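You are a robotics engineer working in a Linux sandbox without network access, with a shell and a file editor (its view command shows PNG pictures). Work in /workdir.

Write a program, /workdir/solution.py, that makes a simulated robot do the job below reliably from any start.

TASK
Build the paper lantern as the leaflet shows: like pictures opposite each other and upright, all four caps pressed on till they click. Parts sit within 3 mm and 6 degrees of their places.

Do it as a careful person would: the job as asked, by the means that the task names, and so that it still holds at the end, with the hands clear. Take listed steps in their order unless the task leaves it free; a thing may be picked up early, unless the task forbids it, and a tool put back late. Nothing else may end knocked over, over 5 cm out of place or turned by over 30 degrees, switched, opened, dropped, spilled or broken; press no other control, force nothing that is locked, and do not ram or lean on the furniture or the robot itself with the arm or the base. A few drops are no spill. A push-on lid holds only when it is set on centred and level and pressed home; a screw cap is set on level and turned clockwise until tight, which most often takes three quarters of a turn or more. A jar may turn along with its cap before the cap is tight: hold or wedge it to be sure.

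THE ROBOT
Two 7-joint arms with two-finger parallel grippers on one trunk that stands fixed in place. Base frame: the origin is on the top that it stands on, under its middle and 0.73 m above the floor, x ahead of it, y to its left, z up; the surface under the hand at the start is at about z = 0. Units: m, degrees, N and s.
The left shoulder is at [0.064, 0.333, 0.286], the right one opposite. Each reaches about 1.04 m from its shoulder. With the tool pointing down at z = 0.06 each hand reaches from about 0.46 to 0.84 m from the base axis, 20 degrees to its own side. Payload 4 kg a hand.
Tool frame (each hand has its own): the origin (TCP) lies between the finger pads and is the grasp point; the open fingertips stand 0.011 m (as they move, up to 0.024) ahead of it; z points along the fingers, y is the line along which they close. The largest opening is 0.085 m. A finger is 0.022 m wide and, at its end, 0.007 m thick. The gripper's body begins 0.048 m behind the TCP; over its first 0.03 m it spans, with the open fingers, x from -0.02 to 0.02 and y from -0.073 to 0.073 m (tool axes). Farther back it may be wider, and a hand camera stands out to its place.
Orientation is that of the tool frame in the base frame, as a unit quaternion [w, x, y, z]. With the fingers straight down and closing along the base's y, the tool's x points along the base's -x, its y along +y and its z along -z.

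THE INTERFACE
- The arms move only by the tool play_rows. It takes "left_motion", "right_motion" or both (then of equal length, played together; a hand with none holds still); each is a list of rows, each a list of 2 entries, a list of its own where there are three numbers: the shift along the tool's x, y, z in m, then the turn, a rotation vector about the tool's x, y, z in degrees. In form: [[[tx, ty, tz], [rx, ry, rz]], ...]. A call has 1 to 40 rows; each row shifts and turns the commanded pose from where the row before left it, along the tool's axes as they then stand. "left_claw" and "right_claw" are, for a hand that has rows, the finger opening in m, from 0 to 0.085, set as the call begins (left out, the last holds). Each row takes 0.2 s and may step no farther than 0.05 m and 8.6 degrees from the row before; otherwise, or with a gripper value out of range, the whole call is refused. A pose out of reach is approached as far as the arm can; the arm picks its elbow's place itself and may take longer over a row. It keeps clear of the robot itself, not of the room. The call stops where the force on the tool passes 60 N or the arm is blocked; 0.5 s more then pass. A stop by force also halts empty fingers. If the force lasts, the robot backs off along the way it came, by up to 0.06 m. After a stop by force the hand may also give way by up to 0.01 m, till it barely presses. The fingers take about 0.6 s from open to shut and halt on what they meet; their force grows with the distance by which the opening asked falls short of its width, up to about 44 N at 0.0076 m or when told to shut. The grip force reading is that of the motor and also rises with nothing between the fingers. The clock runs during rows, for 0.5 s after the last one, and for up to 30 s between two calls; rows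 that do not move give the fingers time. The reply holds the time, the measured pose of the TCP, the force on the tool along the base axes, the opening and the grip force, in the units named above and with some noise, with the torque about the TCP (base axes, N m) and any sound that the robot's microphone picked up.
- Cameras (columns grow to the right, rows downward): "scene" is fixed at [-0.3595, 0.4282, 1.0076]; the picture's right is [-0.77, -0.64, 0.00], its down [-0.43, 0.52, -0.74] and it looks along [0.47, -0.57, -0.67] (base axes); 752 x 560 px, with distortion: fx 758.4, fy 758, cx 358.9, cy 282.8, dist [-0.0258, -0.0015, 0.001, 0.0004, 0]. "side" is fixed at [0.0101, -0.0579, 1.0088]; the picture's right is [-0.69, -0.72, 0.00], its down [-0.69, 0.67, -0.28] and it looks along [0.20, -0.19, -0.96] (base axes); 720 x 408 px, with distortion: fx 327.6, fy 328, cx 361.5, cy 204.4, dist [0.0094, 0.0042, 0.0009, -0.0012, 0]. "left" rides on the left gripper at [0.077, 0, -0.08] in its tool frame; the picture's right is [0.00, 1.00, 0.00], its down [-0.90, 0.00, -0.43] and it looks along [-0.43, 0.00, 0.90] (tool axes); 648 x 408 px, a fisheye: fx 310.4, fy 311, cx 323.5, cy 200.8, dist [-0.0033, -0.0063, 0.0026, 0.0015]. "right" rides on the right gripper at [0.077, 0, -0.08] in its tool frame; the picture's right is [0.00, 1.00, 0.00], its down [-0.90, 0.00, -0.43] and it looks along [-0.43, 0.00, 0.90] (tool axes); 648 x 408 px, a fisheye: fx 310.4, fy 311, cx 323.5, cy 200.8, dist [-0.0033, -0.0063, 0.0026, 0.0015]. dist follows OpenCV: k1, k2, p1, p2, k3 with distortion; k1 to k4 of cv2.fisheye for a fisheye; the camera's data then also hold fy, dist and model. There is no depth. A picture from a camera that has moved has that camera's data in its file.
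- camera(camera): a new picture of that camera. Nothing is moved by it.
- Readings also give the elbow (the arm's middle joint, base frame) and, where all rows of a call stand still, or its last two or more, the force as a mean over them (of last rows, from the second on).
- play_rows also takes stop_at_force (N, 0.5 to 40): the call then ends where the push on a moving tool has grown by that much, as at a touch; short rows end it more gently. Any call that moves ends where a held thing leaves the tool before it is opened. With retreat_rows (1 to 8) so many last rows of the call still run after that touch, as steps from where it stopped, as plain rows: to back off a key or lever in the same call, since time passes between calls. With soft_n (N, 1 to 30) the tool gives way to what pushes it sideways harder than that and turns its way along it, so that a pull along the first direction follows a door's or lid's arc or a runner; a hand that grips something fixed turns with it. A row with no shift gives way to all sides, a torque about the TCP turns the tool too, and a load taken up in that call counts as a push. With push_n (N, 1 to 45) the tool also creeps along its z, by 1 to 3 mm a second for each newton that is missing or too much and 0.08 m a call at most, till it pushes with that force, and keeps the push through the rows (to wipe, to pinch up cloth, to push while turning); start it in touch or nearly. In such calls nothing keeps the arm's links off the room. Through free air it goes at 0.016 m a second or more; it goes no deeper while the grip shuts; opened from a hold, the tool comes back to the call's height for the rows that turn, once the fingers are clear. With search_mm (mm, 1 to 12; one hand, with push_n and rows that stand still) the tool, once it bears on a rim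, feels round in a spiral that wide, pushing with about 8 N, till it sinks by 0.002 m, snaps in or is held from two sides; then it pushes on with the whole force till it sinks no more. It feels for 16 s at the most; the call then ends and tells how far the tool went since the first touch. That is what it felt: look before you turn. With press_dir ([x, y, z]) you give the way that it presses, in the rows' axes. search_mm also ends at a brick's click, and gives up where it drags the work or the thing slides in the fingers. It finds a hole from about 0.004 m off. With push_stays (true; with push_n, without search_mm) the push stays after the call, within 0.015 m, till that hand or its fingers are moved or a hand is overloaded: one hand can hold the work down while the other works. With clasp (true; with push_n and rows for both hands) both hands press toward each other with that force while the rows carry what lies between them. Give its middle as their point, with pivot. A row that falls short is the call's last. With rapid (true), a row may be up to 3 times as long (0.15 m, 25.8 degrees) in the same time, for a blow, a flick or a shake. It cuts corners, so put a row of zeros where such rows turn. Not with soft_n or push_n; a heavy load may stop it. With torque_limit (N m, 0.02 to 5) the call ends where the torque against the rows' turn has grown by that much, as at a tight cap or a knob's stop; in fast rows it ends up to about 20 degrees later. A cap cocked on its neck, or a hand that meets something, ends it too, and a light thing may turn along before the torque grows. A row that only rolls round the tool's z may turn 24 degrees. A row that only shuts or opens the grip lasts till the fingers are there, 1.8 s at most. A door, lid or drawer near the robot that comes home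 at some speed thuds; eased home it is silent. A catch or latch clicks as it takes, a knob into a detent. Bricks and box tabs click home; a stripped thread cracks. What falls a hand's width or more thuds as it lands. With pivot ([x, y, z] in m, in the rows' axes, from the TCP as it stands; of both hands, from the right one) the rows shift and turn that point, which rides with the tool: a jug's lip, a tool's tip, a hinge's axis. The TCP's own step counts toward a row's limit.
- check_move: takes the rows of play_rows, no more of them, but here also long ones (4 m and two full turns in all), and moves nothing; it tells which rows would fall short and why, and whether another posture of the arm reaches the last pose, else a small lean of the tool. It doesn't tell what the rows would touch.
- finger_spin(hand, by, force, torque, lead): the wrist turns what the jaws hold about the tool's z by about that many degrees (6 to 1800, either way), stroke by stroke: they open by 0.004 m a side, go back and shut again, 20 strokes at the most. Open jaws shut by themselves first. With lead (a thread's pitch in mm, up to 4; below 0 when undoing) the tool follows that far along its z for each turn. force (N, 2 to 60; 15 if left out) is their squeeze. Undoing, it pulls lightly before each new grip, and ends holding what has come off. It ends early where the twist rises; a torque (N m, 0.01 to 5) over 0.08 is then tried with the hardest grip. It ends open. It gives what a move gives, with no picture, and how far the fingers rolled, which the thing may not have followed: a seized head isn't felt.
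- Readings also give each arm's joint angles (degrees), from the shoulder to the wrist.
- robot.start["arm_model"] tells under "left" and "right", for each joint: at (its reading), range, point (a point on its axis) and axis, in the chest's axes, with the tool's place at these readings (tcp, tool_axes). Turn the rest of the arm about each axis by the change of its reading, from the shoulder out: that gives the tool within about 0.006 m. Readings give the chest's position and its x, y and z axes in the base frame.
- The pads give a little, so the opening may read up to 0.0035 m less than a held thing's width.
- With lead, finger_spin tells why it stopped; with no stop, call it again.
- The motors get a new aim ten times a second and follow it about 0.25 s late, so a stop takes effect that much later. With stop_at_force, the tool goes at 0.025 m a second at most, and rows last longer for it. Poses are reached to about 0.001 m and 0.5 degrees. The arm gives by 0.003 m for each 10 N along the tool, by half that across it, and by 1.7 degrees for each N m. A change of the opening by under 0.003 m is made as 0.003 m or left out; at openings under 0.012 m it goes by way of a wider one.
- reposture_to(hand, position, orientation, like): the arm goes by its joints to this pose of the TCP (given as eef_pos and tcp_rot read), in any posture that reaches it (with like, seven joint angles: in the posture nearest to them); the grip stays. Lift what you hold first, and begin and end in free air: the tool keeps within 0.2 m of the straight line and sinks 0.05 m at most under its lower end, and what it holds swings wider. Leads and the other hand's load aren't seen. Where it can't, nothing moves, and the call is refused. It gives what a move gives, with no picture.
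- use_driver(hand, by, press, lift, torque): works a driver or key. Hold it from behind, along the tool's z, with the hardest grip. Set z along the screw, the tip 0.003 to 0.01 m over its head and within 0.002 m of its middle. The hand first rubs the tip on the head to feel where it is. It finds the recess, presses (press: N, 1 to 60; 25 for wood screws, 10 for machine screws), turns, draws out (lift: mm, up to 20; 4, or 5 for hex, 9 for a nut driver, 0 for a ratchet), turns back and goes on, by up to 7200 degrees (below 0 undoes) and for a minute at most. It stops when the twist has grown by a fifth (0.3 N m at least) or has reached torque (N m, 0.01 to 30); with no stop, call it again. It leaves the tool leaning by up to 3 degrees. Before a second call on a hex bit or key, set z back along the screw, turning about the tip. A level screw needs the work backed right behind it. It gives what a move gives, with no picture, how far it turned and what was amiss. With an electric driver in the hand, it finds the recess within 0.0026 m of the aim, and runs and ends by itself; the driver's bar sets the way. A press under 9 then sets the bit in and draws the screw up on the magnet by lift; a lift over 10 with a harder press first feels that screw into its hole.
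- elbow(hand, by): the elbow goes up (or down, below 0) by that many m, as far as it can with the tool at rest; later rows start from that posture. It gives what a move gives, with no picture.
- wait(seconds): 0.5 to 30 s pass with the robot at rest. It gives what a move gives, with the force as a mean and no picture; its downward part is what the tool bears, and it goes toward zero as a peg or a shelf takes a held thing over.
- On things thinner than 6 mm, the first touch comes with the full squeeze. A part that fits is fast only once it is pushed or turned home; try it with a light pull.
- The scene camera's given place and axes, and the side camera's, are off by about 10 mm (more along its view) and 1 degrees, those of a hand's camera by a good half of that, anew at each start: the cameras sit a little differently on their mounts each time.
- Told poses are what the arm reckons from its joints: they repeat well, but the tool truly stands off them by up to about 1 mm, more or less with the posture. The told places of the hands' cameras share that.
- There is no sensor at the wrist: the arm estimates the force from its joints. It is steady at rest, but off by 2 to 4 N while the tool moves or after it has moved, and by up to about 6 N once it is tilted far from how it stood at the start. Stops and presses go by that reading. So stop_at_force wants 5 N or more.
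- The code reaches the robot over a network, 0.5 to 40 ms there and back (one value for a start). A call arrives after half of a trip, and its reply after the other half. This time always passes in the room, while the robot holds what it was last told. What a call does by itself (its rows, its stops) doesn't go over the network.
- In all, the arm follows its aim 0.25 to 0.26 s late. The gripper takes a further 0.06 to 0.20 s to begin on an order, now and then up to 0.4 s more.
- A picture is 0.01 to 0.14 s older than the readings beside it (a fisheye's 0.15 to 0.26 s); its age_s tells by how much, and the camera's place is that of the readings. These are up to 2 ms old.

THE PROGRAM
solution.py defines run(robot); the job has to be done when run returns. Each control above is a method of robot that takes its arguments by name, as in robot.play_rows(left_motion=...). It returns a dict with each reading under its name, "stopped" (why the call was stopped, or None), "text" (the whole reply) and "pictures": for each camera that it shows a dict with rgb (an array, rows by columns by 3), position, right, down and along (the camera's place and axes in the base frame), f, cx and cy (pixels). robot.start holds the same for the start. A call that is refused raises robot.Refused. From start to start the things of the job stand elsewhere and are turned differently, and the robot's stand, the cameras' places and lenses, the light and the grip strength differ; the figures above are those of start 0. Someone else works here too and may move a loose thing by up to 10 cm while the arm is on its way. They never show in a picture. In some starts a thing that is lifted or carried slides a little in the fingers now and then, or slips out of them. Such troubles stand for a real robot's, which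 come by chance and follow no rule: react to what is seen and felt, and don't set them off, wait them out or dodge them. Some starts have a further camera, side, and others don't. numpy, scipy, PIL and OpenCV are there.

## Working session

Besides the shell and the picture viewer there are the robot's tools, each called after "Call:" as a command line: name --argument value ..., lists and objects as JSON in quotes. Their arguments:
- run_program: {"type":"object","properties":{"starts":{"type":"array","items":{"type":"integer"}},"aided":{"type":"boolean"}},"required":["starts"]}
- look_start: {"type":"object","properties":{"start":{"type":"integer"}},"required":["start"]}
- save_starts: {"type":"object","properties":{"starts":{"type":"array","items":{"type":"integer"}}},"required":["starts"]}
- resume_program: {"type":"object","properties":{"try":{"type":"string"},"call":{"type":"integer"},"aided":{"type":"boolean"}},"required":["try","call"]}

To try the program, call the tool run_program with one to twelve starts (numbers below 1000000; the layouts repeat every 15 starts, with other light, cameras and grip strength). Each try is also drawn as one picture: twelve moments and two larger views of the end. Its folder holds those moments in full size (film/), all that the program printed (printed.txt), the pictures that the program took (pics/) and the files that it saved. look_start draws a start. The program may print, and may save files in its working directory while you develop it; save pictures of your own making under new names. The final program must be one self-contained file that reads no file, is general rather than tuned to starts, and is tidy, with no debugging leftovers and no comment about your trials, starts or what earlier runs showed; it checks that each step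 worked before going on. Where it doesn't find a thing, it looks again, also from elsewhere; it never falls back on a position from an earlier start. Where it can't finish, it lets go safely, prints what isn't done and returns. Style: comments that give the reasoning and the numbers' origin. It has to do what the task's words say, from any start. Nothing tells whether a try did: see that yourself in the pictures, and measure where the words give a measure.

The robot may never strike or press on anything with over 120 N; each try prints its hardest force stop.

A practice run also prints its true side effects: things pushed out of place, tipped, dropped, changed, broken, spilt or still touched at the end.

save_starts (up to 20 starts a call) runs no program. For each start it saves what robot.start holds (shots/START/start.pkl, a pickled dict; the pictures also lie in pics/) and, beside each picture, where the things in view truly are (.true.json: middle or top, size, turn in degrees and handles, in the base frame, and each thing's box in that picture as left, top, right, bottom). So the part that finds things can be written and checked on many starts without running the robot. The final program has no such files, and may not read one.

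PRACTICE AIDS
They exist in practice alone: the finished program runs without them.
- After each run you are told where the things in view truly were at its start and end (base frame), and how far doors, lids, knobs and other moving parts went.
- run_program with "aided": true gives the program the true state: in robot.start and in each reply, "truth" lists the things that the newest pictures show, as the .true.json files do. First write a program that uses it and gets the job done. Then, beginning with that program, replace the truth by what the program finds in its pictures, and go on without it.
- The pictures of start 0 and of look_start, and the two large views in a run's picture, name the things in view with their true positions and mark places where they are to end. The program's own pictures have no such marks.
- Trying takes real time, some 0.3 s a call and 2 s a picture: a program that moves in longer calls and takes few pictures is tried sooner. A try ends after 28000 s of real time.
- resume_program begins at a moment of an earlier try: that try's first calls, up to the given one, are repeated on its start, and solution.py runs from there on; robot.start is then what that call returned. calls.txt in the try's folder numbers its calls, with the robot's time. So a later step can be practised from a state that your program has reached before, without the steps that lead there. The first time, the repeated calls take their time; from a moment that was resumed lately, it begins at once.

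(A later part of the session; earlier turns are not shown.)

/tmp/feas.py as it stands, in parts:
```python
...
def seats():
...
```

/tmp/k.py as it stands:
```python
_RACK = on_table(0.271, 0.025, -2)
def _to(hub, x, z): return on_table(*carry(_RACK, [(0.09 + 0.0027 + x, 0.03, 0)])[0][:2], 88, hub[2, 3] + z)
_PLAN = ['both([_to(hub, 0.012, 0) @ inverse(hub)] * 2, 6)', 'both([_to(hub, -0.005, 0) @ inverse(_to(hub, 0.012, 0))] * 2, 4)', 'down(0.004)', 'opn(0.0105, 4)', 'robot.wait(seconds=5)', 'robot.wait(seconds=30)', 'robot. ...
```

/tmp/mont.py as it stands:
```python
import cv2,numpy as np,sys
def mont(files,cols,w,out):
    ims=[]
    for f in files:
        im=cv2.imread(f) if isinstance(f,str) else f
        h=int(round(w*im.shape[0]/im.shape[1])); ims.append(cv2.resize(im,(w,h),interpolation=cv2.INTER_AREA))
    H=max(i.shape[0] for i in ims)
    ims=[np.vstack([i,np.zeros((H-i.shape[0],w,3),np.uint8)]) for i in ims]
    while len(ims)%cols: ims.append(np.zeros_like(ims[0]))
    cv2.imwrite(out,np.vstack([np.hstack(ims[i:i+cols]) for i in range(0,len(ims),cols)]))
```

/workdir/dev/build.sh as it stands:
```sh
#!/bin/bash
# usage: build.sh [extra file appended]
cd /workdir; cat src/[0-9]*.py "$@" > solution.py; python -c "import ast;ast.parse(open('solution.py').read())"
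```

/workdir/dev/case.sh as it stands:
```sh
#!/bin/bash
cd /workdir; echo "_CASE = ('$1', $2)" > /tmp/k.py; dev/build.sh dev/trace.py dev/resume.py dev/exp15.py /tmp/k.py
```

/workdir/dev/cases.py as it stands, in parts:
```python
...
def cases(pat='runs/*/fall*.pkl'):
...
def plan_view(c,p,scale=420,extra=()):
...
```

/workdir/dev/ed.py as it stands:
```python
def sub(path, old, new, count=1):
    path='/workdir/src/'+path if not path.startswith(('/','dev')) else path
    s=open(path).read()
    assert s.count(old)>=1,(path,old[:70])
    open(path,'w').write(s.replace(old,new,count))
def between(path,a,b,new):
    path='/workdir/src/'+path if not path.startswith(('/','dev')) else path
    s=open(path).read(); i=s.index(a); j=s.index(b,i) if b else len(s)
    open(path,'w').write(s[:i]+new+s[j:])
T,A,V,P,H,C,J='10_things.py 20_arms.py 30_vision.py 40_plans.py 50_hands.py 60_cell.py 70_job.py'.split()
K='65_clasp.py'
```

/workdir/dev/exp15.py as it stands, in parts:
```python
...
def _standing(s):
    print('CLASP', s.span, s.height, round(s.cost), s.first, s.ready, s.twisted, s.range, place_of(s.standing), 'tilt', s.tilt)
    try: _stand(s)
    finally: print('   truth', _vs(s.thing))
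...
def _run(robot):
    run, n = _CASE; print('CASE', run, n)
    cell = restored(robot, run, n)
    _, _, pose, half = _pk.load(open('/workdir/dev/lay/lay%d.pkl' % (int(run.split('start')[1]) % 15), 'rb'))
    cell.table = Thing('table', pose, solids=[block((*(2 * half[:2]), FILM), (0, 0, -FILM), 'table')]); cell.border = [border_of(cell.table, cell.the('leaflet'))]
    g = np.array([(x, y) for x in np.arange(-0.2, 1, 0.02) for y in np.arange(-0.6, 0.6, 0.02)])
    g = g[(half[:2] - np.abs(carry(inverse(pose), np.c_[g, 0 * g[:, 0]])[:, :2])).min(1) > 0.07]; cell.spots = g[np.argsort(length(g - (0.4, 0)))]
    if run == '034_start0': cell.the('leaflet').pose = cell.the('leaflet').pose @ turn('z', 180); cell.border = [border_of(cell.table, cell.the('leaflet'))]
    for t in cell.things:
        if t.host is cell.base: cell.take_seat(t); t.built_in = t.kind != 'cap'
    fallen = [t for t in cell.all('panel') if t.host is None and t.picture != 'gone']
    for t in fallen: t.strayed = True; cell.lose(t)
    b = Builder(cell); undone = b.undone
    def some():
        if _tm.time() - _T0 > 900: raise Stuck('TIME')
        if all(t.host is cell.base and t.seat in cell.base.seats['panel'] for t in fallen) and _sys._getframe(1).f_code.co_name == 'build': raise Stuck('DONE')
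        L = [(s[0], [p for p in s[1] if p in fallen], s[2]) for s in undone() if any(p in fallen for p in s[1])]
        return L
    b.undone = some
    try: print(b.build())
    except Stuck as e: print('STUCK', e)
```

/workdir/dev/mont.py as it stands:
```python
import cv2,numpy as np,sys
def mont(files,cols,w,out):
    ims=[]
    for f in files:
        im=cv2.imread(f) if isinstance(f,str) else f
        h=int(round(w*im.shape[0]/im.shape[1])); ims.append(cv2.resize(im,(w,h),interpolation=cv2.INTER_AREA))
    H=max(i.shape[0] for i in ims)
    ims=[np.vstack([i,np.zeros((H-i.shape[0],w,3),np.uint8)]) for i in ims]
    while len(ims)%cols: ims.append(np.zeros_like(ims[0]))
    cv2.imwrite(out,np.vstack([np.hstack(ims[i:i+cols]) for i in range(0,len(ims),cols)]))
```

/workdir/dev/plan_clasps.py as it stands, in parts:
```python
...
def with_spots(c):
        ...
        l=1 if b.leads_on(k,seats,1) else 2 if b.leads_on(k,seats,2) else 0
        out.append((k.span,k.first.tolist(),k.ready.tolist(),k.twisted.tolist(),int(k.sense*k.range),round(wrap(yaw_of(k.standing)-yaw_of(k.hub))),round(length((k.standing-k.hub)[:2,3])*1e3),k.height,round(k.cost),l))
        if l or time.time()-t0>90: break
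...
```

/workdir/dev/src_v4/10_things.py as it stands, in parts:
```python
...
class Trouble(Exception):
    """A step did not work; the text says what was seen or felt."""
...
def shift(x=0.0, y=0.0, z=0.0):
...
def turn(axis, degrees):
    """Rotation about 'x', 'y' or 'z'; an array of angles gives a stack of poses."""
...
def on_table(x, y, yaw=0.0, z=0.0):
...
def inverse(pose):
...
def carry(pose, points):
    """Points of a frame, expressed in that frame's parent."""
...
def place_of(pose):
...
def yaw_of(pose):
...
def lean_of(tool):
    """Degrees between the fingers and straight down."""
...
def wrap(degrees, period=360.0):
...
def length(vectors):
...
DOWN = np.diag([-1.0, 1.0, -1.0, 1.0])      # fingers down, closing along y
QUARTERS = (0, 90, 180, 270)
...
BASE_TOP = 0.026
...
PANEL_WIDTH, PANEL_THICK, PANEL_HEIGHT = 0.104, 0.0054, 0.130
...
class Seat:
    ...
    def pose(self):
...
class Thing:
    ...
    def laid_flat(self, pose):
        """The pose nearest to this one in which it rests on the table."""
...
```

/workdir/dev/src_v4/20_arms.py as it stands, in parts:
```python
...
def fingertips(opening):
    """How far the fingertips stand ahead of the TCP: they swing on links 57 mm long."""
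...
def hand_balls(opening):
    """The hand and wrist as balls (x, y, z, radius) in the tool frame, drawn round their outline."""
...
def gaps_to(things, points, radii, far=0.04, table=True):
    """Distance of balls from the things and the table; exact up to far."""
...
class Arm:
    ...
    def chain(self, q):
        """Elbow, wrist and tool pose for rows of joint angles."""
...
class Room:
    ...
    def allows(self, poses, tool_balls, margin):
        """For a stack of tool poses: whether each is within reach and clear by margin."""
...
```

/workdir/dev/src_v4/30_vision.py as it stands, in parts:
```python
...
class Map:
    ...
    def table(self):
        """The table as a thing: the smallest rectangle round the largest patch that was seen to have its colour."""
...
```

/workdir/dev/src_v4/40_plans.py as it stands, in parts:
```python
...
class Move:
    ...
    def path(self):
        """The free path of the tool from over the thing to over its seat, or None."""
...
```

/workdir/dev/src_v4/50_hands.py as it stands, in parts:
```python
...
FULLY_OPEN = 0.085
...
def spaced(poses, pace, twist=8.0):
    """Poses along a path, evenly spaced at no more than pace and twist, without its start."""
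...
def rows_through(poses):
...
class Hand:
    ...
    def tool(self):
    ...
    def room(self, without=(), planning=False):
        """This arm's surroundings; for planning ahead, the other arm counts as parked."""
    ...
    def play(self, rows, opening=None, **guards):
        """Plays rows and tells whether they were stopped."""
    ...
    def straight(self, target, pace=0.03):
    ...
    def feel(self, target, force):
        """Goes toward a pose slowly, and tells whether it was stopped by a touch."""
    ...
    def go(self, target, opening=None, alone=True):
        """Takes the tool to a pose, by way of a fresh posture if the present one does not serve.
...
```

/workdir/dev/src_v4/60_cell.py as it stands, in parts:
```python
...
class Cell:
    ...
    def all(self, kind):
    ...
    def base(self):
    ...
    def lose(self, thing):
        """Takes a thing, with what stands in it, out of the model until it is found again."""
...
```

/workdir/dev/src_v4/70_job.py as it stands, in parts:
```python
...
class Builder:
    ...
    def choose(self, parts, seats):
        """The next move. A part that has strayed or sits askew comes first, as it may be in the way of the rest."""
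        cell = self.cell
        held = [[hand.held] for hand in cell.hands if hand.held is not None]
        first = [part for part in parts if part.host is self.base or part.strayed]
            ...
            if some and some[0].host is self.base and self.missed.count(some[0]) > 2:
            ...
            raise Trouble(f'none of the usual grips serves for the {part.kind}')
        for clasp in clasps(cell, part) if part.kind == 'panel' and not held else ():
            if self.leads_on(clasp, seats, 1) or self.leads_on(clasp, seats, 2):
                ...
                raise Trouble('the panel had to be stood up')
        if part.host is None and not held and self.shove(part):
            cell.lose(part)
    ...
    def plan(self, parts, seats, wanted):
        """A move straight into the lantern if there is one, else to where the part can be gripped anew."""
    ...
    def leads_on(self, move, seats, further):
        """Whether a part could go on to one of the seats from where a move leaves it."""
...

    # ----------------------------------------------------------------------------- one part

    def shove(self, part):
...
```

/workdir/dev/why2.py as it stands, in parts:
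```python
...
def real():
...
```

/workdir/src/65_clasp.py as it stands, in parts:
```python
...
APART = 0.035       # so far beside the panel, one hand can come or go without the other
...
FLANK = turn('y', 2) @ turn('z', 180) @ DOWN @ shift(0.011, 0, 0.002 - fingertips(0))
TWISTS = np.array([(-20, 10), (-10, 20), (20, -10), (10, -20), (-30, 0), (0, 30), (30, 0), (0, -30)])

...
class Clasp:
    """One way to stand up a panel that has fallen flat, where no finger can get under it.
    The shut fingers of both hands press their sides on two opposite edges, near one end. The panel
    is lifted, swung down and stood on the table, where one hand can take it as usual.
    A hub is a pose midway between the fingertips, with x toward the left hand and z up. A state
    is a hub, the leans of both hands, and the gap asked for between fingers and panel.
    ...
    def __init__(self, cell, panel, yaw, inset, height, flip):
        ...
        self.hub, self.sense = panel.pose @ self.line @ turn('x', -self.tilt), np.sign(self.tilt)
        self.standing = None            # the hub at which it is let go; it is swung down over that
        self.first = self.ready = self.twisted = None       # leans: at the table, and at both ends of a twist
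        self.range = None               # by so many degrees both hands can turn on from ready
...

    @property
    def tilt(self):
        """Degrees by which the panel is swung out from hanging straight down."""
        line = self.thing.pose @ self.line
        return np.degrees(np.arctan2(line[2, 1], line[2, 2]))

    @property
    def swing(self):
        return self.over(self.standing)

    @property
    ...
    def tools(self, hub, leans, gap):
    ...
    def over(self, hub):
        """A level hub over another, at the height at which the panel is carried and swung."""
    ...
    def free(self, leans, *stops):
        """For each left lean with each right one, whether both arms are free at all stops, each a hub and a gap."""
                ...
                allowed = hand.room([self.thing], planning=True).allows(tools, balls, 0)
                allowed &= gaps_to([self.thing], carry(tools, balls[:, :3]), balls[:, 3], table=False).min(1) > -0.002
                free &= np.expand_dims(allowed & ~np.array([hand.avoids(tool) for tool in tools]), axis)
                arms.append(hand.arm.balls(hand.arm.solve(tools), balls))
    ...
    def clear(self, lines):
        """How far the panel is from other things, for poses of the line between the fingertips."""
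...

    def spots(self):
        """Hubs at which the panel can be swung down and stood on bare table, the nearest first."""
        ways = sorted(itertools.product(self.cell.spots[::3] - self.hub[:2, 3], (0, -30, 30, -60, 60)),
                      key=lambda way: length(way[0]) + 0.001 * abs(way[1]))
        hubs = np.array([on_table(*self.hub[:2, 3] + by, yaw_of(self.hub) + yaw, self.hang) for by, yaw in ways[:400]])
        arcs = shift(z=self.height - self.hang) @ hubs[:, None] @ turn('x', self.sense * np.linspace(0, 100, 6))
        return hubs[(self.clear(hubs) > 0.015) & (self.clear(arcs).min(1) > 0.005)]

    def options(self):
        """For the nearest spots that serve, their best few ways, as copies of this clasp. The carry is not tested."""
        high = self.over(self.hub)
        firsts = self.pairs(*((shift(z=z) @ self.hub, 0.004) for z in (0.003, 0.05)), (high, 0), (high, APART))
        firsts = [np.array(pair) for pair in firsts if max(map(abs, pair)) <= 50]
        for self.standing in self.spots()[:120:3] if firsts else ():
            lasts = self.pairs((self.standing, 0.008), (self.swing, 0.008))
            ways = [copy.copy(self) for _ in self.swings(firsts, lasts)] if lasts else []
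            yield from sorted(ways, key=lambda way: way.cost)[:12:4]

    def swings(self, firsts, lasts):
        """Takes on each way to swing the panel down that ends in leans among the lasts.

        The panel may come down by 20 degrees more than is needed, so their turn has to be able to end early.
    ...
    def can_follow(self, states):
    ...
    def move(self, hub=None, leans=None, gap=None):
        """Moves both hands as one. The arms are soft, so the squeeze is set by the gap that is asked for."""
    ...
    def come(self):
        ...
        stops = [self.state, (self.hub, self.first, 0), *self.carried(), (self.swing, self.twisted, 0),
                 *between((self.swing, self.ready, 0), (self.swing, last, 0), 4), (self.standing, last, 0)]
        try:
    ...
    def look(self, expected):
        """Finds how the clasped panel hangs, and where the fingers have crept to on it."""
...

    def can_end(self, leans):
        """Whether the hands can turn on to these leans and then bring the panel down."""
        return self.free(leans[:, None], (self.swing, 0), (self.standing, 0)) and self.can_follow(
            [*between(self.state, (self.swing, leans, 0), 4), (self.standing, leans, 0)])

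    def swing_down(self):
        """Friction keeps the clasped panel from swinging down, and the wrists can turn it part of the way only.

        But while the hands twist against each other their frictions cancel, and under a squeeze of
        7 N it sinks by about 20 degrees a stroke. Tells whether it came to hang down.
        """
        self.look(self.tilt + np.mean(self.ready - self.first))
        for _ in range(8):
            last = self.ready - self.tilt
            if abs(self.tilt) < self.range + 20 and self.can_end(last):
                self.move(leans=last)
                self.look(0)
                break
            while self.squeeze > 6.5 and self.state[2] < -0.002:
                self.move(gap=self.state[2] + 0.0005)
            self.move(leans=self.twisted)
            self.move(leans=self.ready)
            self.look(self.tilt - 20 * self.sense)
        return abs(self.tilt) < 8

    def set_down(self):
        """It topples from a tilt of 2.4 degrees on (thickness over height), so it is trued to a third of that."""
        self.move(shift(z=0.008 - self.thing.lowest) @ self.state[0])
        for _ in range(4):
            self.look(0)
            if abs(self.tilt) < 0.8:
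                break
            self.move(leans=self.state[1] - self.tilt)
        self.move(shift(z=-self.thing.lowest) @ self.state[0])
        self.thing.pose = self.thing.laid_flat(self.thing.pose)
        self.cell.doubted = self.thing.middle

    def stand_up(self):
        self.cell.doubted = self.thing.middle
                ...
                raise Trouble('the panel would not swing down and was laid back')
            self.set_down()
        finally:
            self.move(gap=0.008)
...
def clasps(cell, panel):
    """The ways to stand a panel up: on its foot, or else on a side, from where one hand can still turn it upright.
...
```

```bash
cd /workdir && python - <<'EOF'
import sys; sys.path.insert(0,'dev')
from ed import *
sub(K,'''    is lifted, swung down and stood on the table, where one hand can take it as usual.
''','''    is lifted and swung down. It is too thin to stand alone, so it is leant on a side of the base
    or of a rack, where one hand can take it as usual.
''')
sub(K,'''TWISTS = np''','''# A leaning panel's foot, from the foot of a wall 26 mm high; x points away from that. At 5 degrees it
# cannot tip back, and takes a fifth of its weight in friction from the table.
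PROPPED = shift(PANEL_THICK / 2 + BASE_TOP * np.tan(np.radians(5))) @ turn('y', -5)
TWISTS = np''')
sub(K,'''        self.standing = None            # the hub at which it is let go; it is swung down over that
''','''        self.landing = None             # the panel's pose when it leans
        self.beside = None              # the hub at which it hangs just off that place; it is swung down over this
''')
between(K,'    @property\n    def swing(','    @property\n    def cost','''    @property
    def swing(self):
        return self.over(self.beside)

    @property
    def leant(self):
        """The hub at which the panel is let go."""
        return on_table(*(self.landing @ self.line)[:2, 3], yaw_of(self.beside), self.beside[2, 3])

''')
sub(K,'''                allowed &= gaps_to([self.thing], carry(tools, balls[:, :3]), balls[:, 3], table=False).min(1) > -0.002
''','')
between(K,'    def spots(self)','    def swings','''    def spots(self):
        """Takes on each place where the panel can be swung down beside a wall and leant on it."""
        for host, yaw, facing in itertools.product((t for t in self.cell.things if t.seats), QUARTERS, (-90, 90)):
            out, along, _ = np.abs(turn('z', yaw)[:3, :3] @ host.solids[0].half)
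            for aside in np.linspace(0.02 - along, along - 0.02, int(along / 0.02)):
                wall, hung = host.pose @ turn('z', yaw) @ shift(out, aside), turn('z', facing) @ shift(z=self.hang)
                self.landing, self.beside = wall @ PROPPED @ hung @ inverse(self.line), wall @ shift(0.016) @ hung
                lines = [self.beside, wall @ PROPPED @ shift(0.002) @ hung,
                         *self.swing @ turn('x', self.sense * np.linspace(-10, 100, 7))]
                if abs(wrap(yaw_of(self.beside) - yaw_of(self.hub))) < 100 and self.clear(np.array(lines)).min() > 0:
                    yield

    def options(self):
        """For each spot, its best few ways, as copies of this clasp. The carry is not tested here."""
        firsts = self.firsts()
        for _ in self.spots() if firsts else ():
            lasts = self.pairs((self.beside, 0), (self.leant, 0.008), (self.over(self.leant), 0.008))
            ways = [copy.copy(self) for _ in self.swings(firsts, lasts)] if lasts else []
            yield from sorted(ways, key=lambda way: way.cost)[:12:4]

''')
sub(K,'''    def spots(self)''','''    def firsts(self):
        """The leans with which the hands can come down to the panel as it lies."""
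        high, balls = self.over(self.hub), hand_balls(0)
        pairs = self.pairs(*((shift(z=z) @ self.hub, 0.004) for z in (0.003, 0.05)), (high, 0), (high, APART))
        hands = {pair: carry(np.array(self.tools(self.hub, pair, 0.004)), balls[:, :3]) for pair in pairs}
        return [np.array(pair) for pair in sorted(pairs) if max(map(abs, pair)) <= 50
                and gaps_to([self.thing], hands[pair], balls[:, 3], table=False).min() > -0.002]

    def spots(self)''')
between(K,'    def can_end(self','    def swing_down','''    def can_end(self, leans):
        """Whether the hands can turn on to these leans and then bring the panel to its spot."""
        hubs = self.swing, self.beside, self.leant
        return self.free(leans[:, None], *((hub, 0) for hub in hubs)) and self.can_follow(
            [*between(self.state, (self.swing, leans, 0), 4), *((hub, leans, 0) for hub in hubs[1:])])

''')
between(K,'    def swing_down','    def stand_up','''    def swing_down(self):
        """Friction keeps the clasped panel from swinging down, and the wrists can turn it part of the way only.

        But while the hands twist against each other their frictions cancel, and under a squeeze of
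        7 N it sinks by about 20 degrees a stroke; if not, the squeeze is eased. Tells whether it hangs down.
        """
        self.look(self.tilt + np.mean(self.ready - self.first))
        for _ in range(8):
            before, last = self.tilt, self.ready - self.tilt
            if abs(before) < 4 or abs(before) < self.range + 20 and self.can_end(last):
                self.move(leans=last)
                self.look(0)
                break
            while self.squeeze > 6.5 and self.state[2] < -0.002:
                self.move(gap=self.state[2] + 0.0005)
            self.move(leans=self.twisted)
            self.move(leans=self.ready)
            self.look(before - 20 * self.sense)
            if abs(before - self.tilt) < 8 and self.state[2] < -0.0012:
                self.move(gap=self.state[2] + 0.0005)
        return abs(self.tilt) < 5

    def lean(self):
        """Brings the foot down beside the wall. The top then goes on, and the wall's edge tilts the panel."""
        down = shift(z=0.003 - self.thing.lowest)
        self.move(down @ self.swing)
        self.move(down @ self.over(self.leant))
        self.move(shift(z=-0.003) @ self.state[0])
        self.thing.pose = self.landing
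        self.cell.doubted = self.thing.middle

''')
sub(K,'            self.set_down()\n','            self.lean()\n')
sub(K,'(self.standing, last, 0)]','(self.leant, last, 0)]')
sub('dev/plan_clasps.py','k.standing','k.beside'); sub('dev/plan_clasps.py','k.standing','k.beside'); sub('dev/exp15.py','s.standing','s.beside')
EOF
dev/build.sh; export OPENBLAS_NUM_THREADS=1; (timeout 560 python dev/plan_clasps.py 0 > /tmp/w0.txt 2>&1 & timeout 560 python dev/plan_clasps.py 1 > /tmp/w1.txt 2>&1; wait); cat /tmp/w0.txt /tmp/w1.txt
```

```text
024_start3 t1 z3 1 [(0.104, [-20, 0], [-30, 0], [-50, 10], -30, -19, 191, 0.15, 82, 1)] 1.8s
032_start2000 t19 z20 0 [] 0.1s
082_start3009 t0 z3 0 [] 0.1s
082_start3011 t0 z3 0 [] 2.7s
082_start3015 t0 z3 1 [(0.104, [-30, 10], [-10, 30], [-20, 50], -40, -79, 158, 0.15, 57, 1)] 5.4s
start30011 t10 z19 1 [(0.104, [20, -20], [10, -10], [20, -30], 40, -51, 27, 0.23, 63, 1)] 6.9s
start30013 t6 z9 0 [] 0.1s
start30021 t1 z4 1 [(0.104, [40, -20], [20, -10], [40, -20], 30, 0, 123, 0.23, 74, 1)] 4.4s
start30030 t0 z3 1 [(0.104, [-20, 20], [0, 20], [-20, 30], 30, -5, 274, 0.15, 92, 1)] 4.3s
start30040 t14 z19 0 [] 0.1s
start30060 t1 z4 0 [] 0.2s
start30070 t90 z52 0 [] 0.2s
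start30072 t0 z3 0 [] 7.7s
start30074 t1 z9 1 [(0.104, [-20, 10], [-50, -30], [-60, -10], -30, 3, 181, 0.15, 122, 1)] 5.1s
026_start61 t12 z17 1 [(0.104, [0, -20], [0, -20], [20, -30], 30, -16, 45, 0.15, 81, 1)] 14.0s
032_start2001 t0 z3 1 [(0.104, [40, 0], [30, 10], [30, -20], 30, -42, 93, 0.23, 96, 1)] 3.4s
082_start3010 t2 z31 0 [] 0.2s
082_start3012 t39 z42 1 [(0.104, [-10, -30], [60, 30], [60, 0], 30, 83, 186, 0.23, 149, 1)] 16.7s
start30010 t10 z41 1 [(0.104, [40, 0], [40, 20], [50, 0], 30, 2, 28, 0.23, 76, 1)] 4.2s
start30012 t1 z32 1 [(0.104, [20, 0], [40, 20], [60, 10], -30, 2, 133, 0.15, 57, 1)] 6.4s
start30020 t71 z73 0 [] 0.1s
start30022 t2 z31 0 [] 0.1s
start30031 t3 z7 1 [(0.13, [-10, 30], [10, 30], [-10, 40], 30, 23, 262, 0.15, 90, 2)] 5.3s
start30041 t0 z3 1 [(0.104, [0, -40], [-30, -50], [0, -50], -30, -51, 111, 0.23, 122, 1)] 4.6s
start30061 t11 z19 1 [(0.13, [-10, 50], [-30, 60], [-50, 70], 30, -58, 195, 0.23, 89, 2)] 7.3s
start30071 t0 z3 1 [(0.104, [10, -10], [40, 20], [60, 10], 30, -2, 107, 0.23, 115, 1)] 6.1s
start30073 t0 z27 1 [(0.104, [10, 30], [10, 30], [-10, 40], -40, -15, 19, 0.15, 58, 1)] 5.3s
```

```bash
cd /workdir && dev/case.sh 082_start3015 602 && cat > dev/show.sh <<'EOF'
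#!/bin/bash
d=$(ls -d /workdir/runs/* | tail -1); [ -n "$1" ] && d=$(ls -d /workdir/runs/$1*)
grep -v "^END\|^ *$\|find panel\|stops so far\|review\|find cap\|on_crown\|look panel\|confirm\|go swing_down\|hand out of reach" $d/printed.txt | cut -c1-150
EOF
```

```text
(no output)
```

Call:
resume_program --try "082_start3015" --call 602 --aided true

```text
start 3015: the program ran to its end; ended at 1000 s after 204 calls; force stops 0; side effects: none; picture: runs/090_start3015/film.png
truly, at the start (base frame, m): lantern base middle [0.272, -0.188, 0.013], turned -66.0 degrees; battery candle middle [0.03, -0.193, 0.036], turned 2.0 degrees; grooved post middle [0.343, -0.397, 0.095], turned -106.0 degrees; grooved post middle [0.329, -0.445, 0.095], turned -16.0 degrees; grooved post middle [0.315, -0.493, 0.095], turned -106.0 degrees; grooved post middle [0.301, -0.541, 0.095], turned 164.0 degrees; toadstool panel middle [0.201, 0.03, 0.071], turned -92.0 degrees; fir panel middle [0.246, 0.029, 0.071], turned -92.0 degrees; toadstool panel middle [0.336, 0.026, 0.071], turned -92.0 degrees; fir panel middle [0.291, 0.027, 0.071], turned -92.0 degrees; crown frame middle [0.062, -0.575, 0.006], turned -9.0 degrees; post cap middle [0.059, -0.069, 0.011], turned -114.0 degrees; post cap middle [0.028, -0.255, 0.011], turned 112.0 degrees; post cap middle [0.17, -0.352, 0.011], turned 143.0 degrees; post cap middle [0.141, -0.434, 0.011], turned -18.0 degrees; lantern paper carton middle [0.55, -0.78, 0.018], turned -101.0 degrees
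truly, at the end (base frame, m): lantern base middle [0.272, -0.188, 0.013], turned -66.0 degrees; grooved post middle [0.243, -0.264, 0.097], turned 25.0 degrees; grooved post middle [0.195, -0.159, 0.097], turned -66.0 degrees; grooved post middle [0.349, -0.217, 0.097], turned 114.0 degrees; grooved post middle [0.301, -0.111, 0.097], turned -155.0 degrees; toadstool panel middle [0.297, -0.24, 0.091], turned -156.0 degrees; fir panel middle [0.325, -0.165, 0.091], turned -66.0 degrees; toadstool panel middle [0.249, -0.134, 0.091], turned -156.0 degrees; fir panel middle [0.219, -0.211, 0.091], turned -66.0 degrees; crown frame middle [0.062, -0.575, 0.006], turned -9.0 degrees; post cap middle [0.059, -0.069, 0.011], turned -114.0 degrees; post cap middle [0.028, -0.255, 0.011], turned 112.0 degrees; post cap middle [0.17, -0.352, 0.011], turned 143.0 degrees; post cap middle [0.141, -0.434, 0.011], turned -18.0 degrees; paper lantern leaflet middle [0.526, -0.309, 0.133], turned -96.0 degrees; panel rack middle [0.269, 0.029, 0.014], turned -92.0 degrees
```

```bash
cd /workdir; dev/show.sh | tail -50
```

```text
CASE 082_start3015 602
CLASP 0.104 0.15 57 [-30  10] [-10  30] [-20  50] 40 [0.378 0.071 0.11 ] tilt -90.00000000001529
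    [58] come panel(1) 0.68 by [-0.7 -0.1  0. ] 0.1 err [-0.3  0.3 -0.3] 0.4 t90 fir
   [91] go stand_up gap -4.0 leans [-30  10] z 0.150 F 6.6 slack 0.7 
   [92] go stand_up gap -4.0 leans [-10  30] z 0.150 F 7.1 slack -0.2 
   tilt -67.6 line [  0.2   0.7 109.3]
   tilt -44.1 line [ -0.    0.1 110.9]
   tilt -26.2 line [ -0.3  -0.1 110.9]
   tilt -0.0 line [ -0.5  -0.7 111.3]
   [109] go lean gap -3.0 leans [16.229 56.229] z 0.116 F 4.4 slack -0.4 
   [110] go lean gap -3.0 leans [16.229 56.229] z 0.116 F 3.8 slack 0.2 
   [111] go lean gap -3.0 leans [16.229 56.229] z 0.113 F 4.6 slack 0.2 
   [112] go stand_up gap 8.0 leans [16.229 56.229] z 0.113 F -0.6 slack 14.5 [([0.362, 0.069, 0.065], -93.0, 4)]
   [113] go stand_up gap 8.0 leans [16.229 56.229] z 0.150 F -0.6 slack 14.6 [([0.362, 0.069, 0.065], -93.0, 4)]
   truth err [-0.7  2.5 -0.2] 0.7 t4 fir
Going on after this: the panel had to be stood up
  [114] CHECK right hand would fall short: row 28, 29, 30 (row 28: the arm would meet the other arm; short by 0.011 m and 1.0 degrees; no clear postur
  [115] CHECK right hand would fall short: row 29, 30 (row 29: the arm would meet the other arm; short by 0.004 m and 1.0 degrees; no clear posture re
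  [116] CHECK right hand would fall short: row 29, 30 (row 29: the arm would meet the other arm; short by 0.054 m and 13.0 degrees; no clear posture r
  [117] CHECK right hand would fall short: row 28, 29, 30 (row 28: the arm would meet the other arm; short by 0.031 m and 3.0 degrees; no clear postur
  [118] CHECK right hand would fall short: row 29, 30 (row 29: the arm would meet the robot's body; short by 0.014 m and 2.0 degrees; no clear posture
  [119] CHECK right hand would fall short: row 29, 30 (row 29: the arm would meet the robot's body; short by 0.028 m and 3.0 degrees; no clear posture
MOVE [138] t=915 left panel [0.369 0.07  0.   ] to base cost 7 lean 5/0 cpu 0.2
    [142] fetch panel(1) 0.98 by [0.1 0.1 0. ] 0.1 err [ 1.3  1.1 -0.2] -0.2 t4 fir
    [157] fit_held panel(1) 0.84 by [ 0.2 -0.5  0.1] 0.4 err [1.1 1.  0.3] -0.3 t5 fir
    [165] fit_face panel(1) 0.93 by [ 0.1 -0.5 -0.9] 0.1 err [ 1.2  0.5 -0.6] -0.3 t5 fir
    [165] fit_face panel(1) 0.93 by [ 0.1 -0.   0. ] 0.0 err [ 1.3  0.5 -0.6] -0.3 t5 fir
    [170] fit_held panel(1) 0.98 by [ 0.3 -0.2 -0. ] 0.2 err [1.3 0.1 0.5] 0.3 t0 fir
    [170] look_at_held base(9) 0.78 by [0.3 0.  0. ] 0.2 err [1.6 0.7 0.1] 0.5 t0 
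    [201] check_part base(10) 0.76 by [-0.5  0.2  0. ] 0.0 err [1.1 0.9 0.1] 0.5 t0 
    [201] check_part panel(1) 0.94 by [ 0.  -0.   0.1] 0.2 err [0.9 1.9 0.1] 0.4 t0 fir
STUCK DONE
real time 170 s, cpu 34 s
```

```bash
cd /workdir && cat >> src/65_clasp.py <<'EOF'


def drags(cell, panel):
    """Flat poses to which a fallen panel can be dragged, the nearest first, each with the ways to do so.

    Only those count where the hands have a good choice of clasps, as it will not end up there exactly.
    """
    start, middle, others = panel.pose, panel.middle, cell.hands[0].room([panel]).things
    skin = carry(start, panel.skin(0.01))
    least = min(0.003, gaps_to(others, skin, 0, table=False).min() - 0.002)         # it may slide along a wall
    slides = sorted(itertools.product(cell.spots[::2] - middle[:2], range(-60, 61, 20)),
                    key=lambda slide: length(slide[0]) + 0.001 * abs(slide[1]))
    for by, yaw in itertools.takewhile(lambda slide: length(slide[0]) < 0.35, slides):
        way = np.array([on_table(*middle[:2] + share * by, share * yaw) @ shift(*-middle[:2])
                        for share in np.linspace(0, 1, 12)])
        end = panel.laid_flat(way[-1] @ start)
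        if (gaps_to(others, carry(end, panel.skin()), 0, table=False).min() > 0.015
                and gaps_to(others, carry(way, skin), 0, table=False).min() > least):
            yield end, way


def holds_down(hand, panel, way):
    """Stacks of tool poses in which the open fingertips bear on a panel's side bars along a way; best first.

    The paper between the bars is spared, and two fingers keep it from turning as it likes.
    """
    middle = on_table(*panel.middle[:2], yaw_of(panel.pose))
    leans = np.repeat([0, 15, -15, 30, -30, 45, -45], 2)
    tools = middle @ turn('z', [90, -90] * 7) @ DOWN @ turn('y', leans) @ shift(z=-fingertips(FULLY_OPEN))
    tools[:, 2, 3] += 0.011 * np.abs(np.sin(np.radians(leans)))         # a leaning finger bears with its edge
    over = shift(z=panel.middle[2] + PANEL_THICK / 2 + abs(panel.pose[2, 0]) * PANEL_WIDTH / 2)
    stops = np.array([shift(z=0.05) @ over, *over @ way, shift(z=PANEL_THICK) @ way[-1], shift(z=0.06) @ way[-1]])
    ways = stops @ tools[:, None]
    return ways[hand.room([panel], planning=True).allows(ways, hand_balls(FULLY_OPEN), 0).all(1)]
EOF
dev/build.sh; cat > dev/plan_drags.py <<'EOF'
import sys; sys.path.insert(0,'dev')
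from plan_clasps import *
part=int(sys.argv[1]); N='032_start2000 082_start3009 082_start3011 start30013 start30040 start30060 start30072 082_start3010 start30022 082_start3012 start30074'.split()
for name,c,p in itertools.chain(real(),cases()):
    if name not in N or N.index(name)%2!=part: continue
    with_spots(c); t0=time.time(); b=Builder(c); seats=[s for s in c.base.seats['panel'] if all(length(t.place-place_of(s.pose))>0.01 for t in c.things)][:2]
    start=p.pose; n=[0,0,0,0]; res=None
    for end,way in drags(c,p):
        n[0]+=1; p.pose=start
        H=[h.side for h in c.hands if len(holds_down(h,p,way))]
        if not H: continue
        n[1]+=1; p.pose=end
        f=max(len(Clasp(c,p,0,0.02,0.23,flip).firsts()) for flip in (0,180))
        if f>=8:
            n[2]+=1
            k=next((k for k in itertools.islice(clasps(c,p),3) if b.leads_on(k,seats,1)),None)
            if k: res=(H,(p.middle*1e3).round(),round(wrap(yaw_of(way[-1]))),f,round(k.cost)); break
        p.pose=start
        if time.time()-t0>90: break
    p.pose=start
    print(name,(p.middle*1e3).round(),n,res,'%.0fs'%(time.time()-t0),flush=True)
EOF
export OPENBLAS_NUM_THREADS=1; (timeout 560 python dev/plan_drags.py 0 > /tmp/w0.txt 2>&1 & timeout 560 python dev/plan_drags.py 1 > /tmp/w1.txt 2>&1; wait); cat /tmp/w0.txt /tmp/w1.txt
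```

```text
032_start2000 [214. 230.  20.] [205, 14, 0, 0] None 13s
082_start3011 [ 589. -281.    3.] [57, 56, 1, 0] None 19s
start30022 [240. 214.  31.] [7, 0, 0, 0] None 7s
start30040 [ -22. -203.   19.] [83, 0, 0, 0] None 6s
start30072 [ 88. 185.   3.] [315, 27, 0, 0] None 13s
start30074 [138. 176.   9.] [128, 2, 0, 0] None 8s
082_start3009 [ 551. -223.    3.] [33, 33, 1, 0] (['left', 'right'], array([ 580., -300.,    3.]), -40, 8, 112) 6s
082_start3010 [216.  21.  31.] [6, 4, 1, 0] (['left', 'right'], array([400., 180.,   3.]), -20, 9, 47) 8s
082_start3012 [ 447. -179.   42.] [0, 0, 0, 0] None 7s
start30013 [  38. -628.    9.] [15, 15, 0, 0] None 2s
start30060 [ 335. -228.    4.] [2, 2, 1, 0] (['left', 'right'], array([ 340., -320.,    3.]), -20, 9, 74) 5s
```

```bash
cd /workdir && cat > /tmp/fm.py <<'EOF'
import sys; sys.path.insert(0,'/workdir/dev')
from plan_clasps import *
N='032_start2000 082_start3011 start30022 start30072 start30074 082_start3012 082_start3009 start30040'.split()
part=int(sys.argv[1]); ims=[]
for name,c,p in itertools.chain(real(),cases()):
    if name not in N or N.index(name)%2!=part: continue
    with_spots(c); im=plan_view(c,p); start=p.pose; o=np.r_[0.3,np.clip(p.middle[1],-0.2,0.2)]
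    px=lambda P:np.int32(np.c_[200-(P[:,1]-o[1])*420,200-(P[:,0]-o[0])*420])
    others=[t for t in c.hands[0].room([p]).things if t.kind!='cap']
    for x in np.arange(0.1,0.72,0.05):
        for y in np.arange(-0.4,0.41,0.05):
            for yaw in range(0,360,45):
                p.pose=p.laid_flat(on_table(x,y,yaw)@turn('y',90)@turn('z',90)@shift(z=-0.065))
                if gaps_to(others,carry(p.pose,p.skin()),0,table=False).min()<0.012: continue
                f=max(len(Clasp(c,p,0,0.02,0.15,flip).firsts()) for flip in (0,180))
                if f:
                    a=px(carry(p.pose,[(0,0,0.065),(0,0,0.088)])); cv2.line(im,tuple(a[0].tolist()),tuple(a[1].tolist()),(0,140,0) if f>=8 else (255,0,255),1)
    cv2.putText(im,name,(5,15),0,0.5,(0,0,0)); cv2.imwrite('/tmp/fm_%s.png'%name,im)
EOF
export OPENBLAS_NUM_THREADS=1; rm -f /tmp/fm_*.png; (timeout 560 python /tmp/fm.py 0 & timeout 560 python /tmp/fm.py 1; wait); python -c "
import sys,glob,cv2; sys.path.insert(0,'dev')
from mont import mont
mont([cv2.imread(f) for f in sorted(glob.glob('/tmp/fm_*.png'))],4,400,'/tmp/m.png')"
```

```text
(no output)
```

View /tmp/m.png

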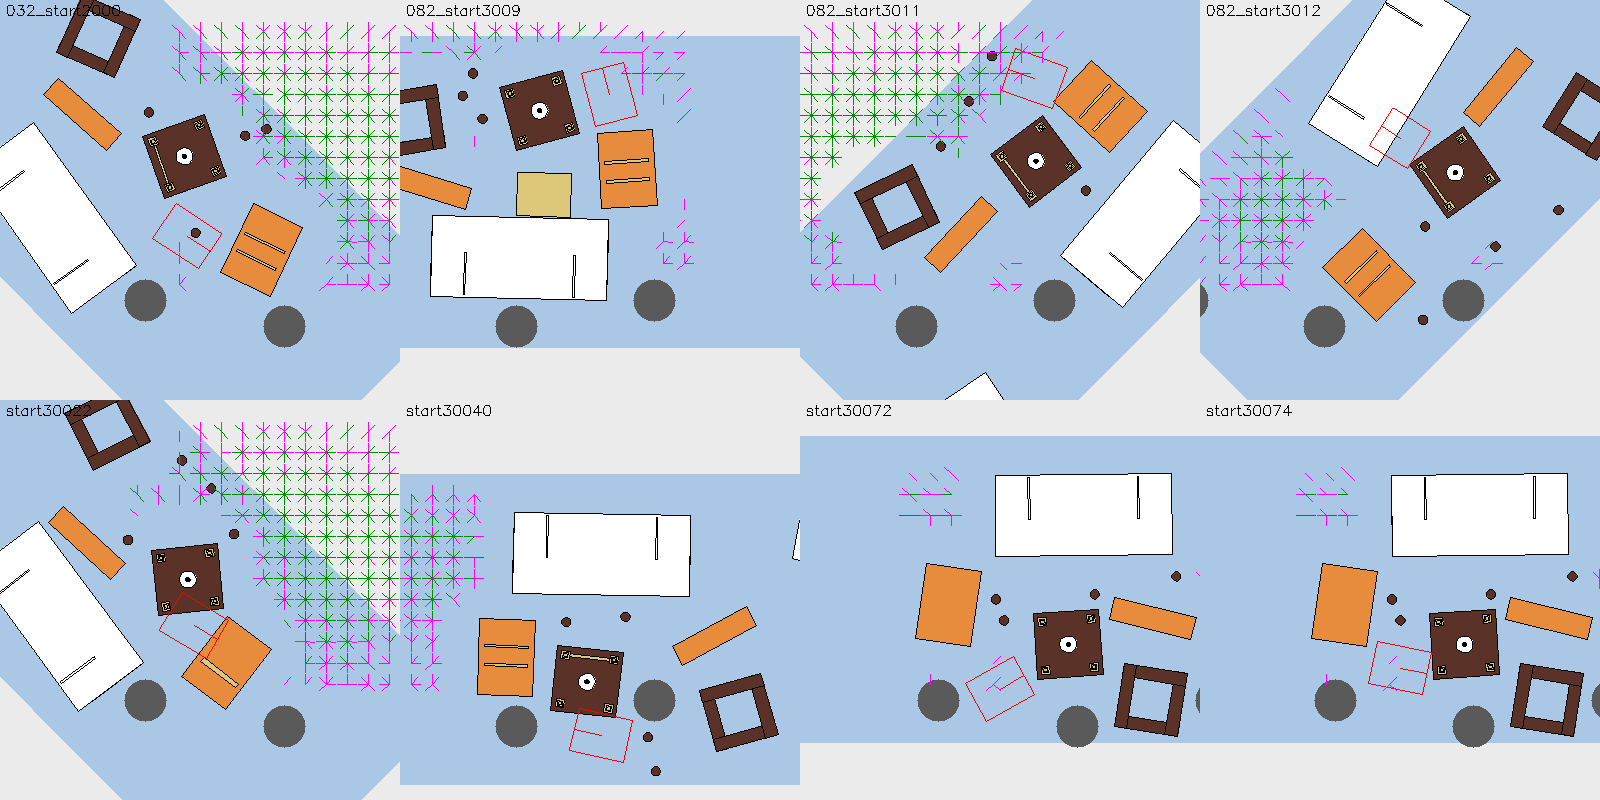

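```bash
cd /workdir && python - <<'EOF'
import sys; sys.path.insert(0,'dev')
from ed import *
between(K,'def drags(cell',None,'''@contextlib.contextmanager
def supposed(thing, pose):
    """Has a thing lie elsewhere for the time of a plan."""
    before, thing.pose = thing.pose, pose
    try:
        yield
    finally:
        thing.pose = before


def ways_to_drag(hand, panel, slide):
    """Stacks of tool poses that come down on a panel, take it through a stack of moves and rise; best first.

    The open fingertips just span the frame's side bars. So the paper is spared, and the panel turns with the hand.
    """
    leans = np.repeat([0, 15, -15, 30, -30, 45, -45], 2)
    tools = on_table(*panel.middle[:2], yaw_of(panel.pose)) @ turn('z', [90, -90] * 7) @ DOWN @ turn('y', leans)
    tools = tools @ shift(z=-fingertips(FULLY_OPEN))
    tools[:, 2, 3] += PANEL_THICK + 0.011 * np.abs(np.sin(np.radians(leans)))       # a leaning finger bears on its edge
    propped = shift(z=panel.middle[2] - PANEL_THICK / 2 + abs(panel.pose[2, 0]) * PANEL_WIDTH / 2)
    stops = np.array([shift(z=0.05) @ propped, *propped @ slide, slide[-1], shift(z=0.06) @ slide[-1]])
    ways = stops @ tools[:, None]
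    return ways[hand.room([panel], planning=True).allows(ways, hand_balls(FULLY_OPEN), 0).all(1)]


def drags(cell, panel):
    """Drags that would give the hands more choice of clasps, best first: the panel's end pose, a hand and its way."""
    middle, others, found = panel.middle[:2], cell.hands[0].room([panel]).things, []
    skin = carry(panel.pose, panel.skin(0.01))
    least = min(0.003, gaps_to(others, skin, 0, table=False).min() - 0.002)         # it may slide along a wall
    for by, yaw in itertools.product(cell.spots[::2] - middle, range(-60, 61, 20)):
        if length(by) < 0.35:
            slide = np.array([on_table(*middle + share * by, share * yaw) @ shift(*-middle)
                              for share in np.linspace(0, 1, 12)])
            end = panel.laid_flat(slide[-1] @ panel.pose)
            if (gaps_to(others, carry(end, panel.skin()), 0, table=False).min() > 0.012
                    and gaps_to(others, carry(slide, skin), 0, table=False).min() > least):
                with supposed(panel, end):
                    choice = sum(len(Clasp(cell, panel, 0, 0.02, 0.23, flip).firsts()) for flip in (0, 180))
                ways = [(hand, way) for hand in cell.hands if choice for way in ways_to_drag(hand, panel, slide)]
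                if ways:
                    hand, way = min(ways, key=lambda pair: lean_of(pair[1][0]))
                    found.append((np.log(choice) - 5 * length(by), end, hand, way))
    return [drag for _, *drag in sorted(found, key=lambda entry: -entry[0])]
''')
between(J,"        for clasp in clasps(cell, part) if part.kind","        if part.host is None and not held and self.shove","""        if part.kind == 'panel' and not held:
            if clasp := self.clasp_for(part, seats):
                clasp.stand_up()
                raise Trouble('the panel had to be stood up')
            if self.drag(part, seats):
                cell.lose(part)
                raise Trouble('the panel had to be dragged to where both hands reach it')
""")
sub(J,"""    # ----------------------------------------------------------------------------- one part
""",'''    def clasp_for(self, panel, seats):
        """The best way to stand a panel up so that it can go on to one of the seats, or None."""
        return next((clasp for clasp in clasps(self.cell, panel)
                     if self.leads_on(clasp, seats, 1) or self.leads_on(clasp, seats, 2)), None)

    # ----------------------------------------------------------------------------- one part

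    def drag(self, panel, seats):
        """Drags a panel to where it can be clasped, and tells whether there was a way to do so.

        The push is 7 N, as the force reading is off by up to 4 N on the move.
        """
        for end, hand, way in drags(self.cell, panel)[:8]:
            with supposed(panel, end):
                if not self.clasp_for(panel, seats):
                    continue
            try:
                hand.go(way[0], FULLY_OPEN)
            except OutOfReach:
                continue
            if hand.can_follow(way):
                self.cell.doubted = panel.middle
                if hand.feel(shift(z=-0.015) @ way[1], 6):
                    hand.play(rows_through([way[1], *spaced(way[1:-2], 0.005, 2)]), push_n=7,
                              press_dir=(-hand.tool[2, :3]).tolist())
                    panel.pose = end
                    self.cell.doubted = panel.middle
                hand.straight(shift(z=0.06) @ hand.tool, 0.015)
                return True
        return False
''')
EOF
dev/build.sh; cat > dev/plan_drags.py <<'EOF'
import sys; sys.path.insert(0,'dev')
from plan_clasps import *
part=int(sys.argv[1]); N='032_start2000 082_start3009 082_start3011 start30013 start30040 start30060 start30072 082_start3010 start30022 start30074 082_start3012 start30071'.split()
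for name,c,p in itertools.chain(real(),cases()):
    if name not in N or N.index(name)%2!=part: continue
    with_spots(c); t0=time.time(); b=Builder(c); seats=[s for s in c.base.seats['panel'] if all(length(t.place-place_of(s.pose))>0.01 for t in c.things)][:2]
    D=drags(c,p); t1=time.time(); res=None
    for i,(end,h,way) in enumerate(D[:8]):
        with supposed(p,end):
            k=b.clasp_for(p,seats)
            if k: res=(i,h.side,round(lean_of(way[0])),(p.middle*1e3).round(),round(wrap(yaw_of(way[-1])-yaw_of(way[0]))),round(k.cost)); break
    print(name,(p.middle*1e3).round(),len(D),res,'%.0fs %.0fs'%(t1-t0,time.time()-t1),flush=True)
EOF
export OPENBLAS_NUM_THREADS=1; (timeout 560 python dev/plan_drags.py 0 > /tmp/w0.txt 2>&1 & timeout 560 python dev/plan_drags.py 1 > /tmp/w1.txt 2>&1; wait); cat /tmp/w0.txt /tmp/w1.txt
```

```text
032_start2000 [214. 230.  20.] 4 (0, 'right', 0, array([200., 220.,   3.]), 0, 68) 14s 3s
082_start3011 [ 589. -281.    3.] 6 (5, 'right', 0, array([ 640., -280.,    3.]), 20, 102) 7s 44s
082_start3012 [ 447. -179.   42.] 0 None 7s 0s
start30022 [240. 214.  31.] 0 None 8s 0s
start30040 [ -22. -203.   19.] 0 None 7s 0s
start30072 [ 88. 185.   3.] 5 (4, 'right', 0, array([120., 200.,   3.]), 0, 86) 11s 46s
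082_start3009 [ 551. -223.    3.] 23 (0, 'right', 0, array([ 580., -300.,    3.]), -40, 112) 11s 4s
082_start3010 [216.  21.  31.] 95 (0, 'left', 15, array([400., 220.,   3.]), 40, 45) 19s 9s
start30013 [  38. -628.    9.] 0 None 2s 0s
start30060 [ 335. -228.    4.] 16 (0, 'left', 0, array([ 340., -280.,    3.]), -20, 67) 10s 4s
start30071 [334. 132.   3.] 0 None 7s 0s
start30074 [138. 176.   9.] 0 None 9s 0s
```

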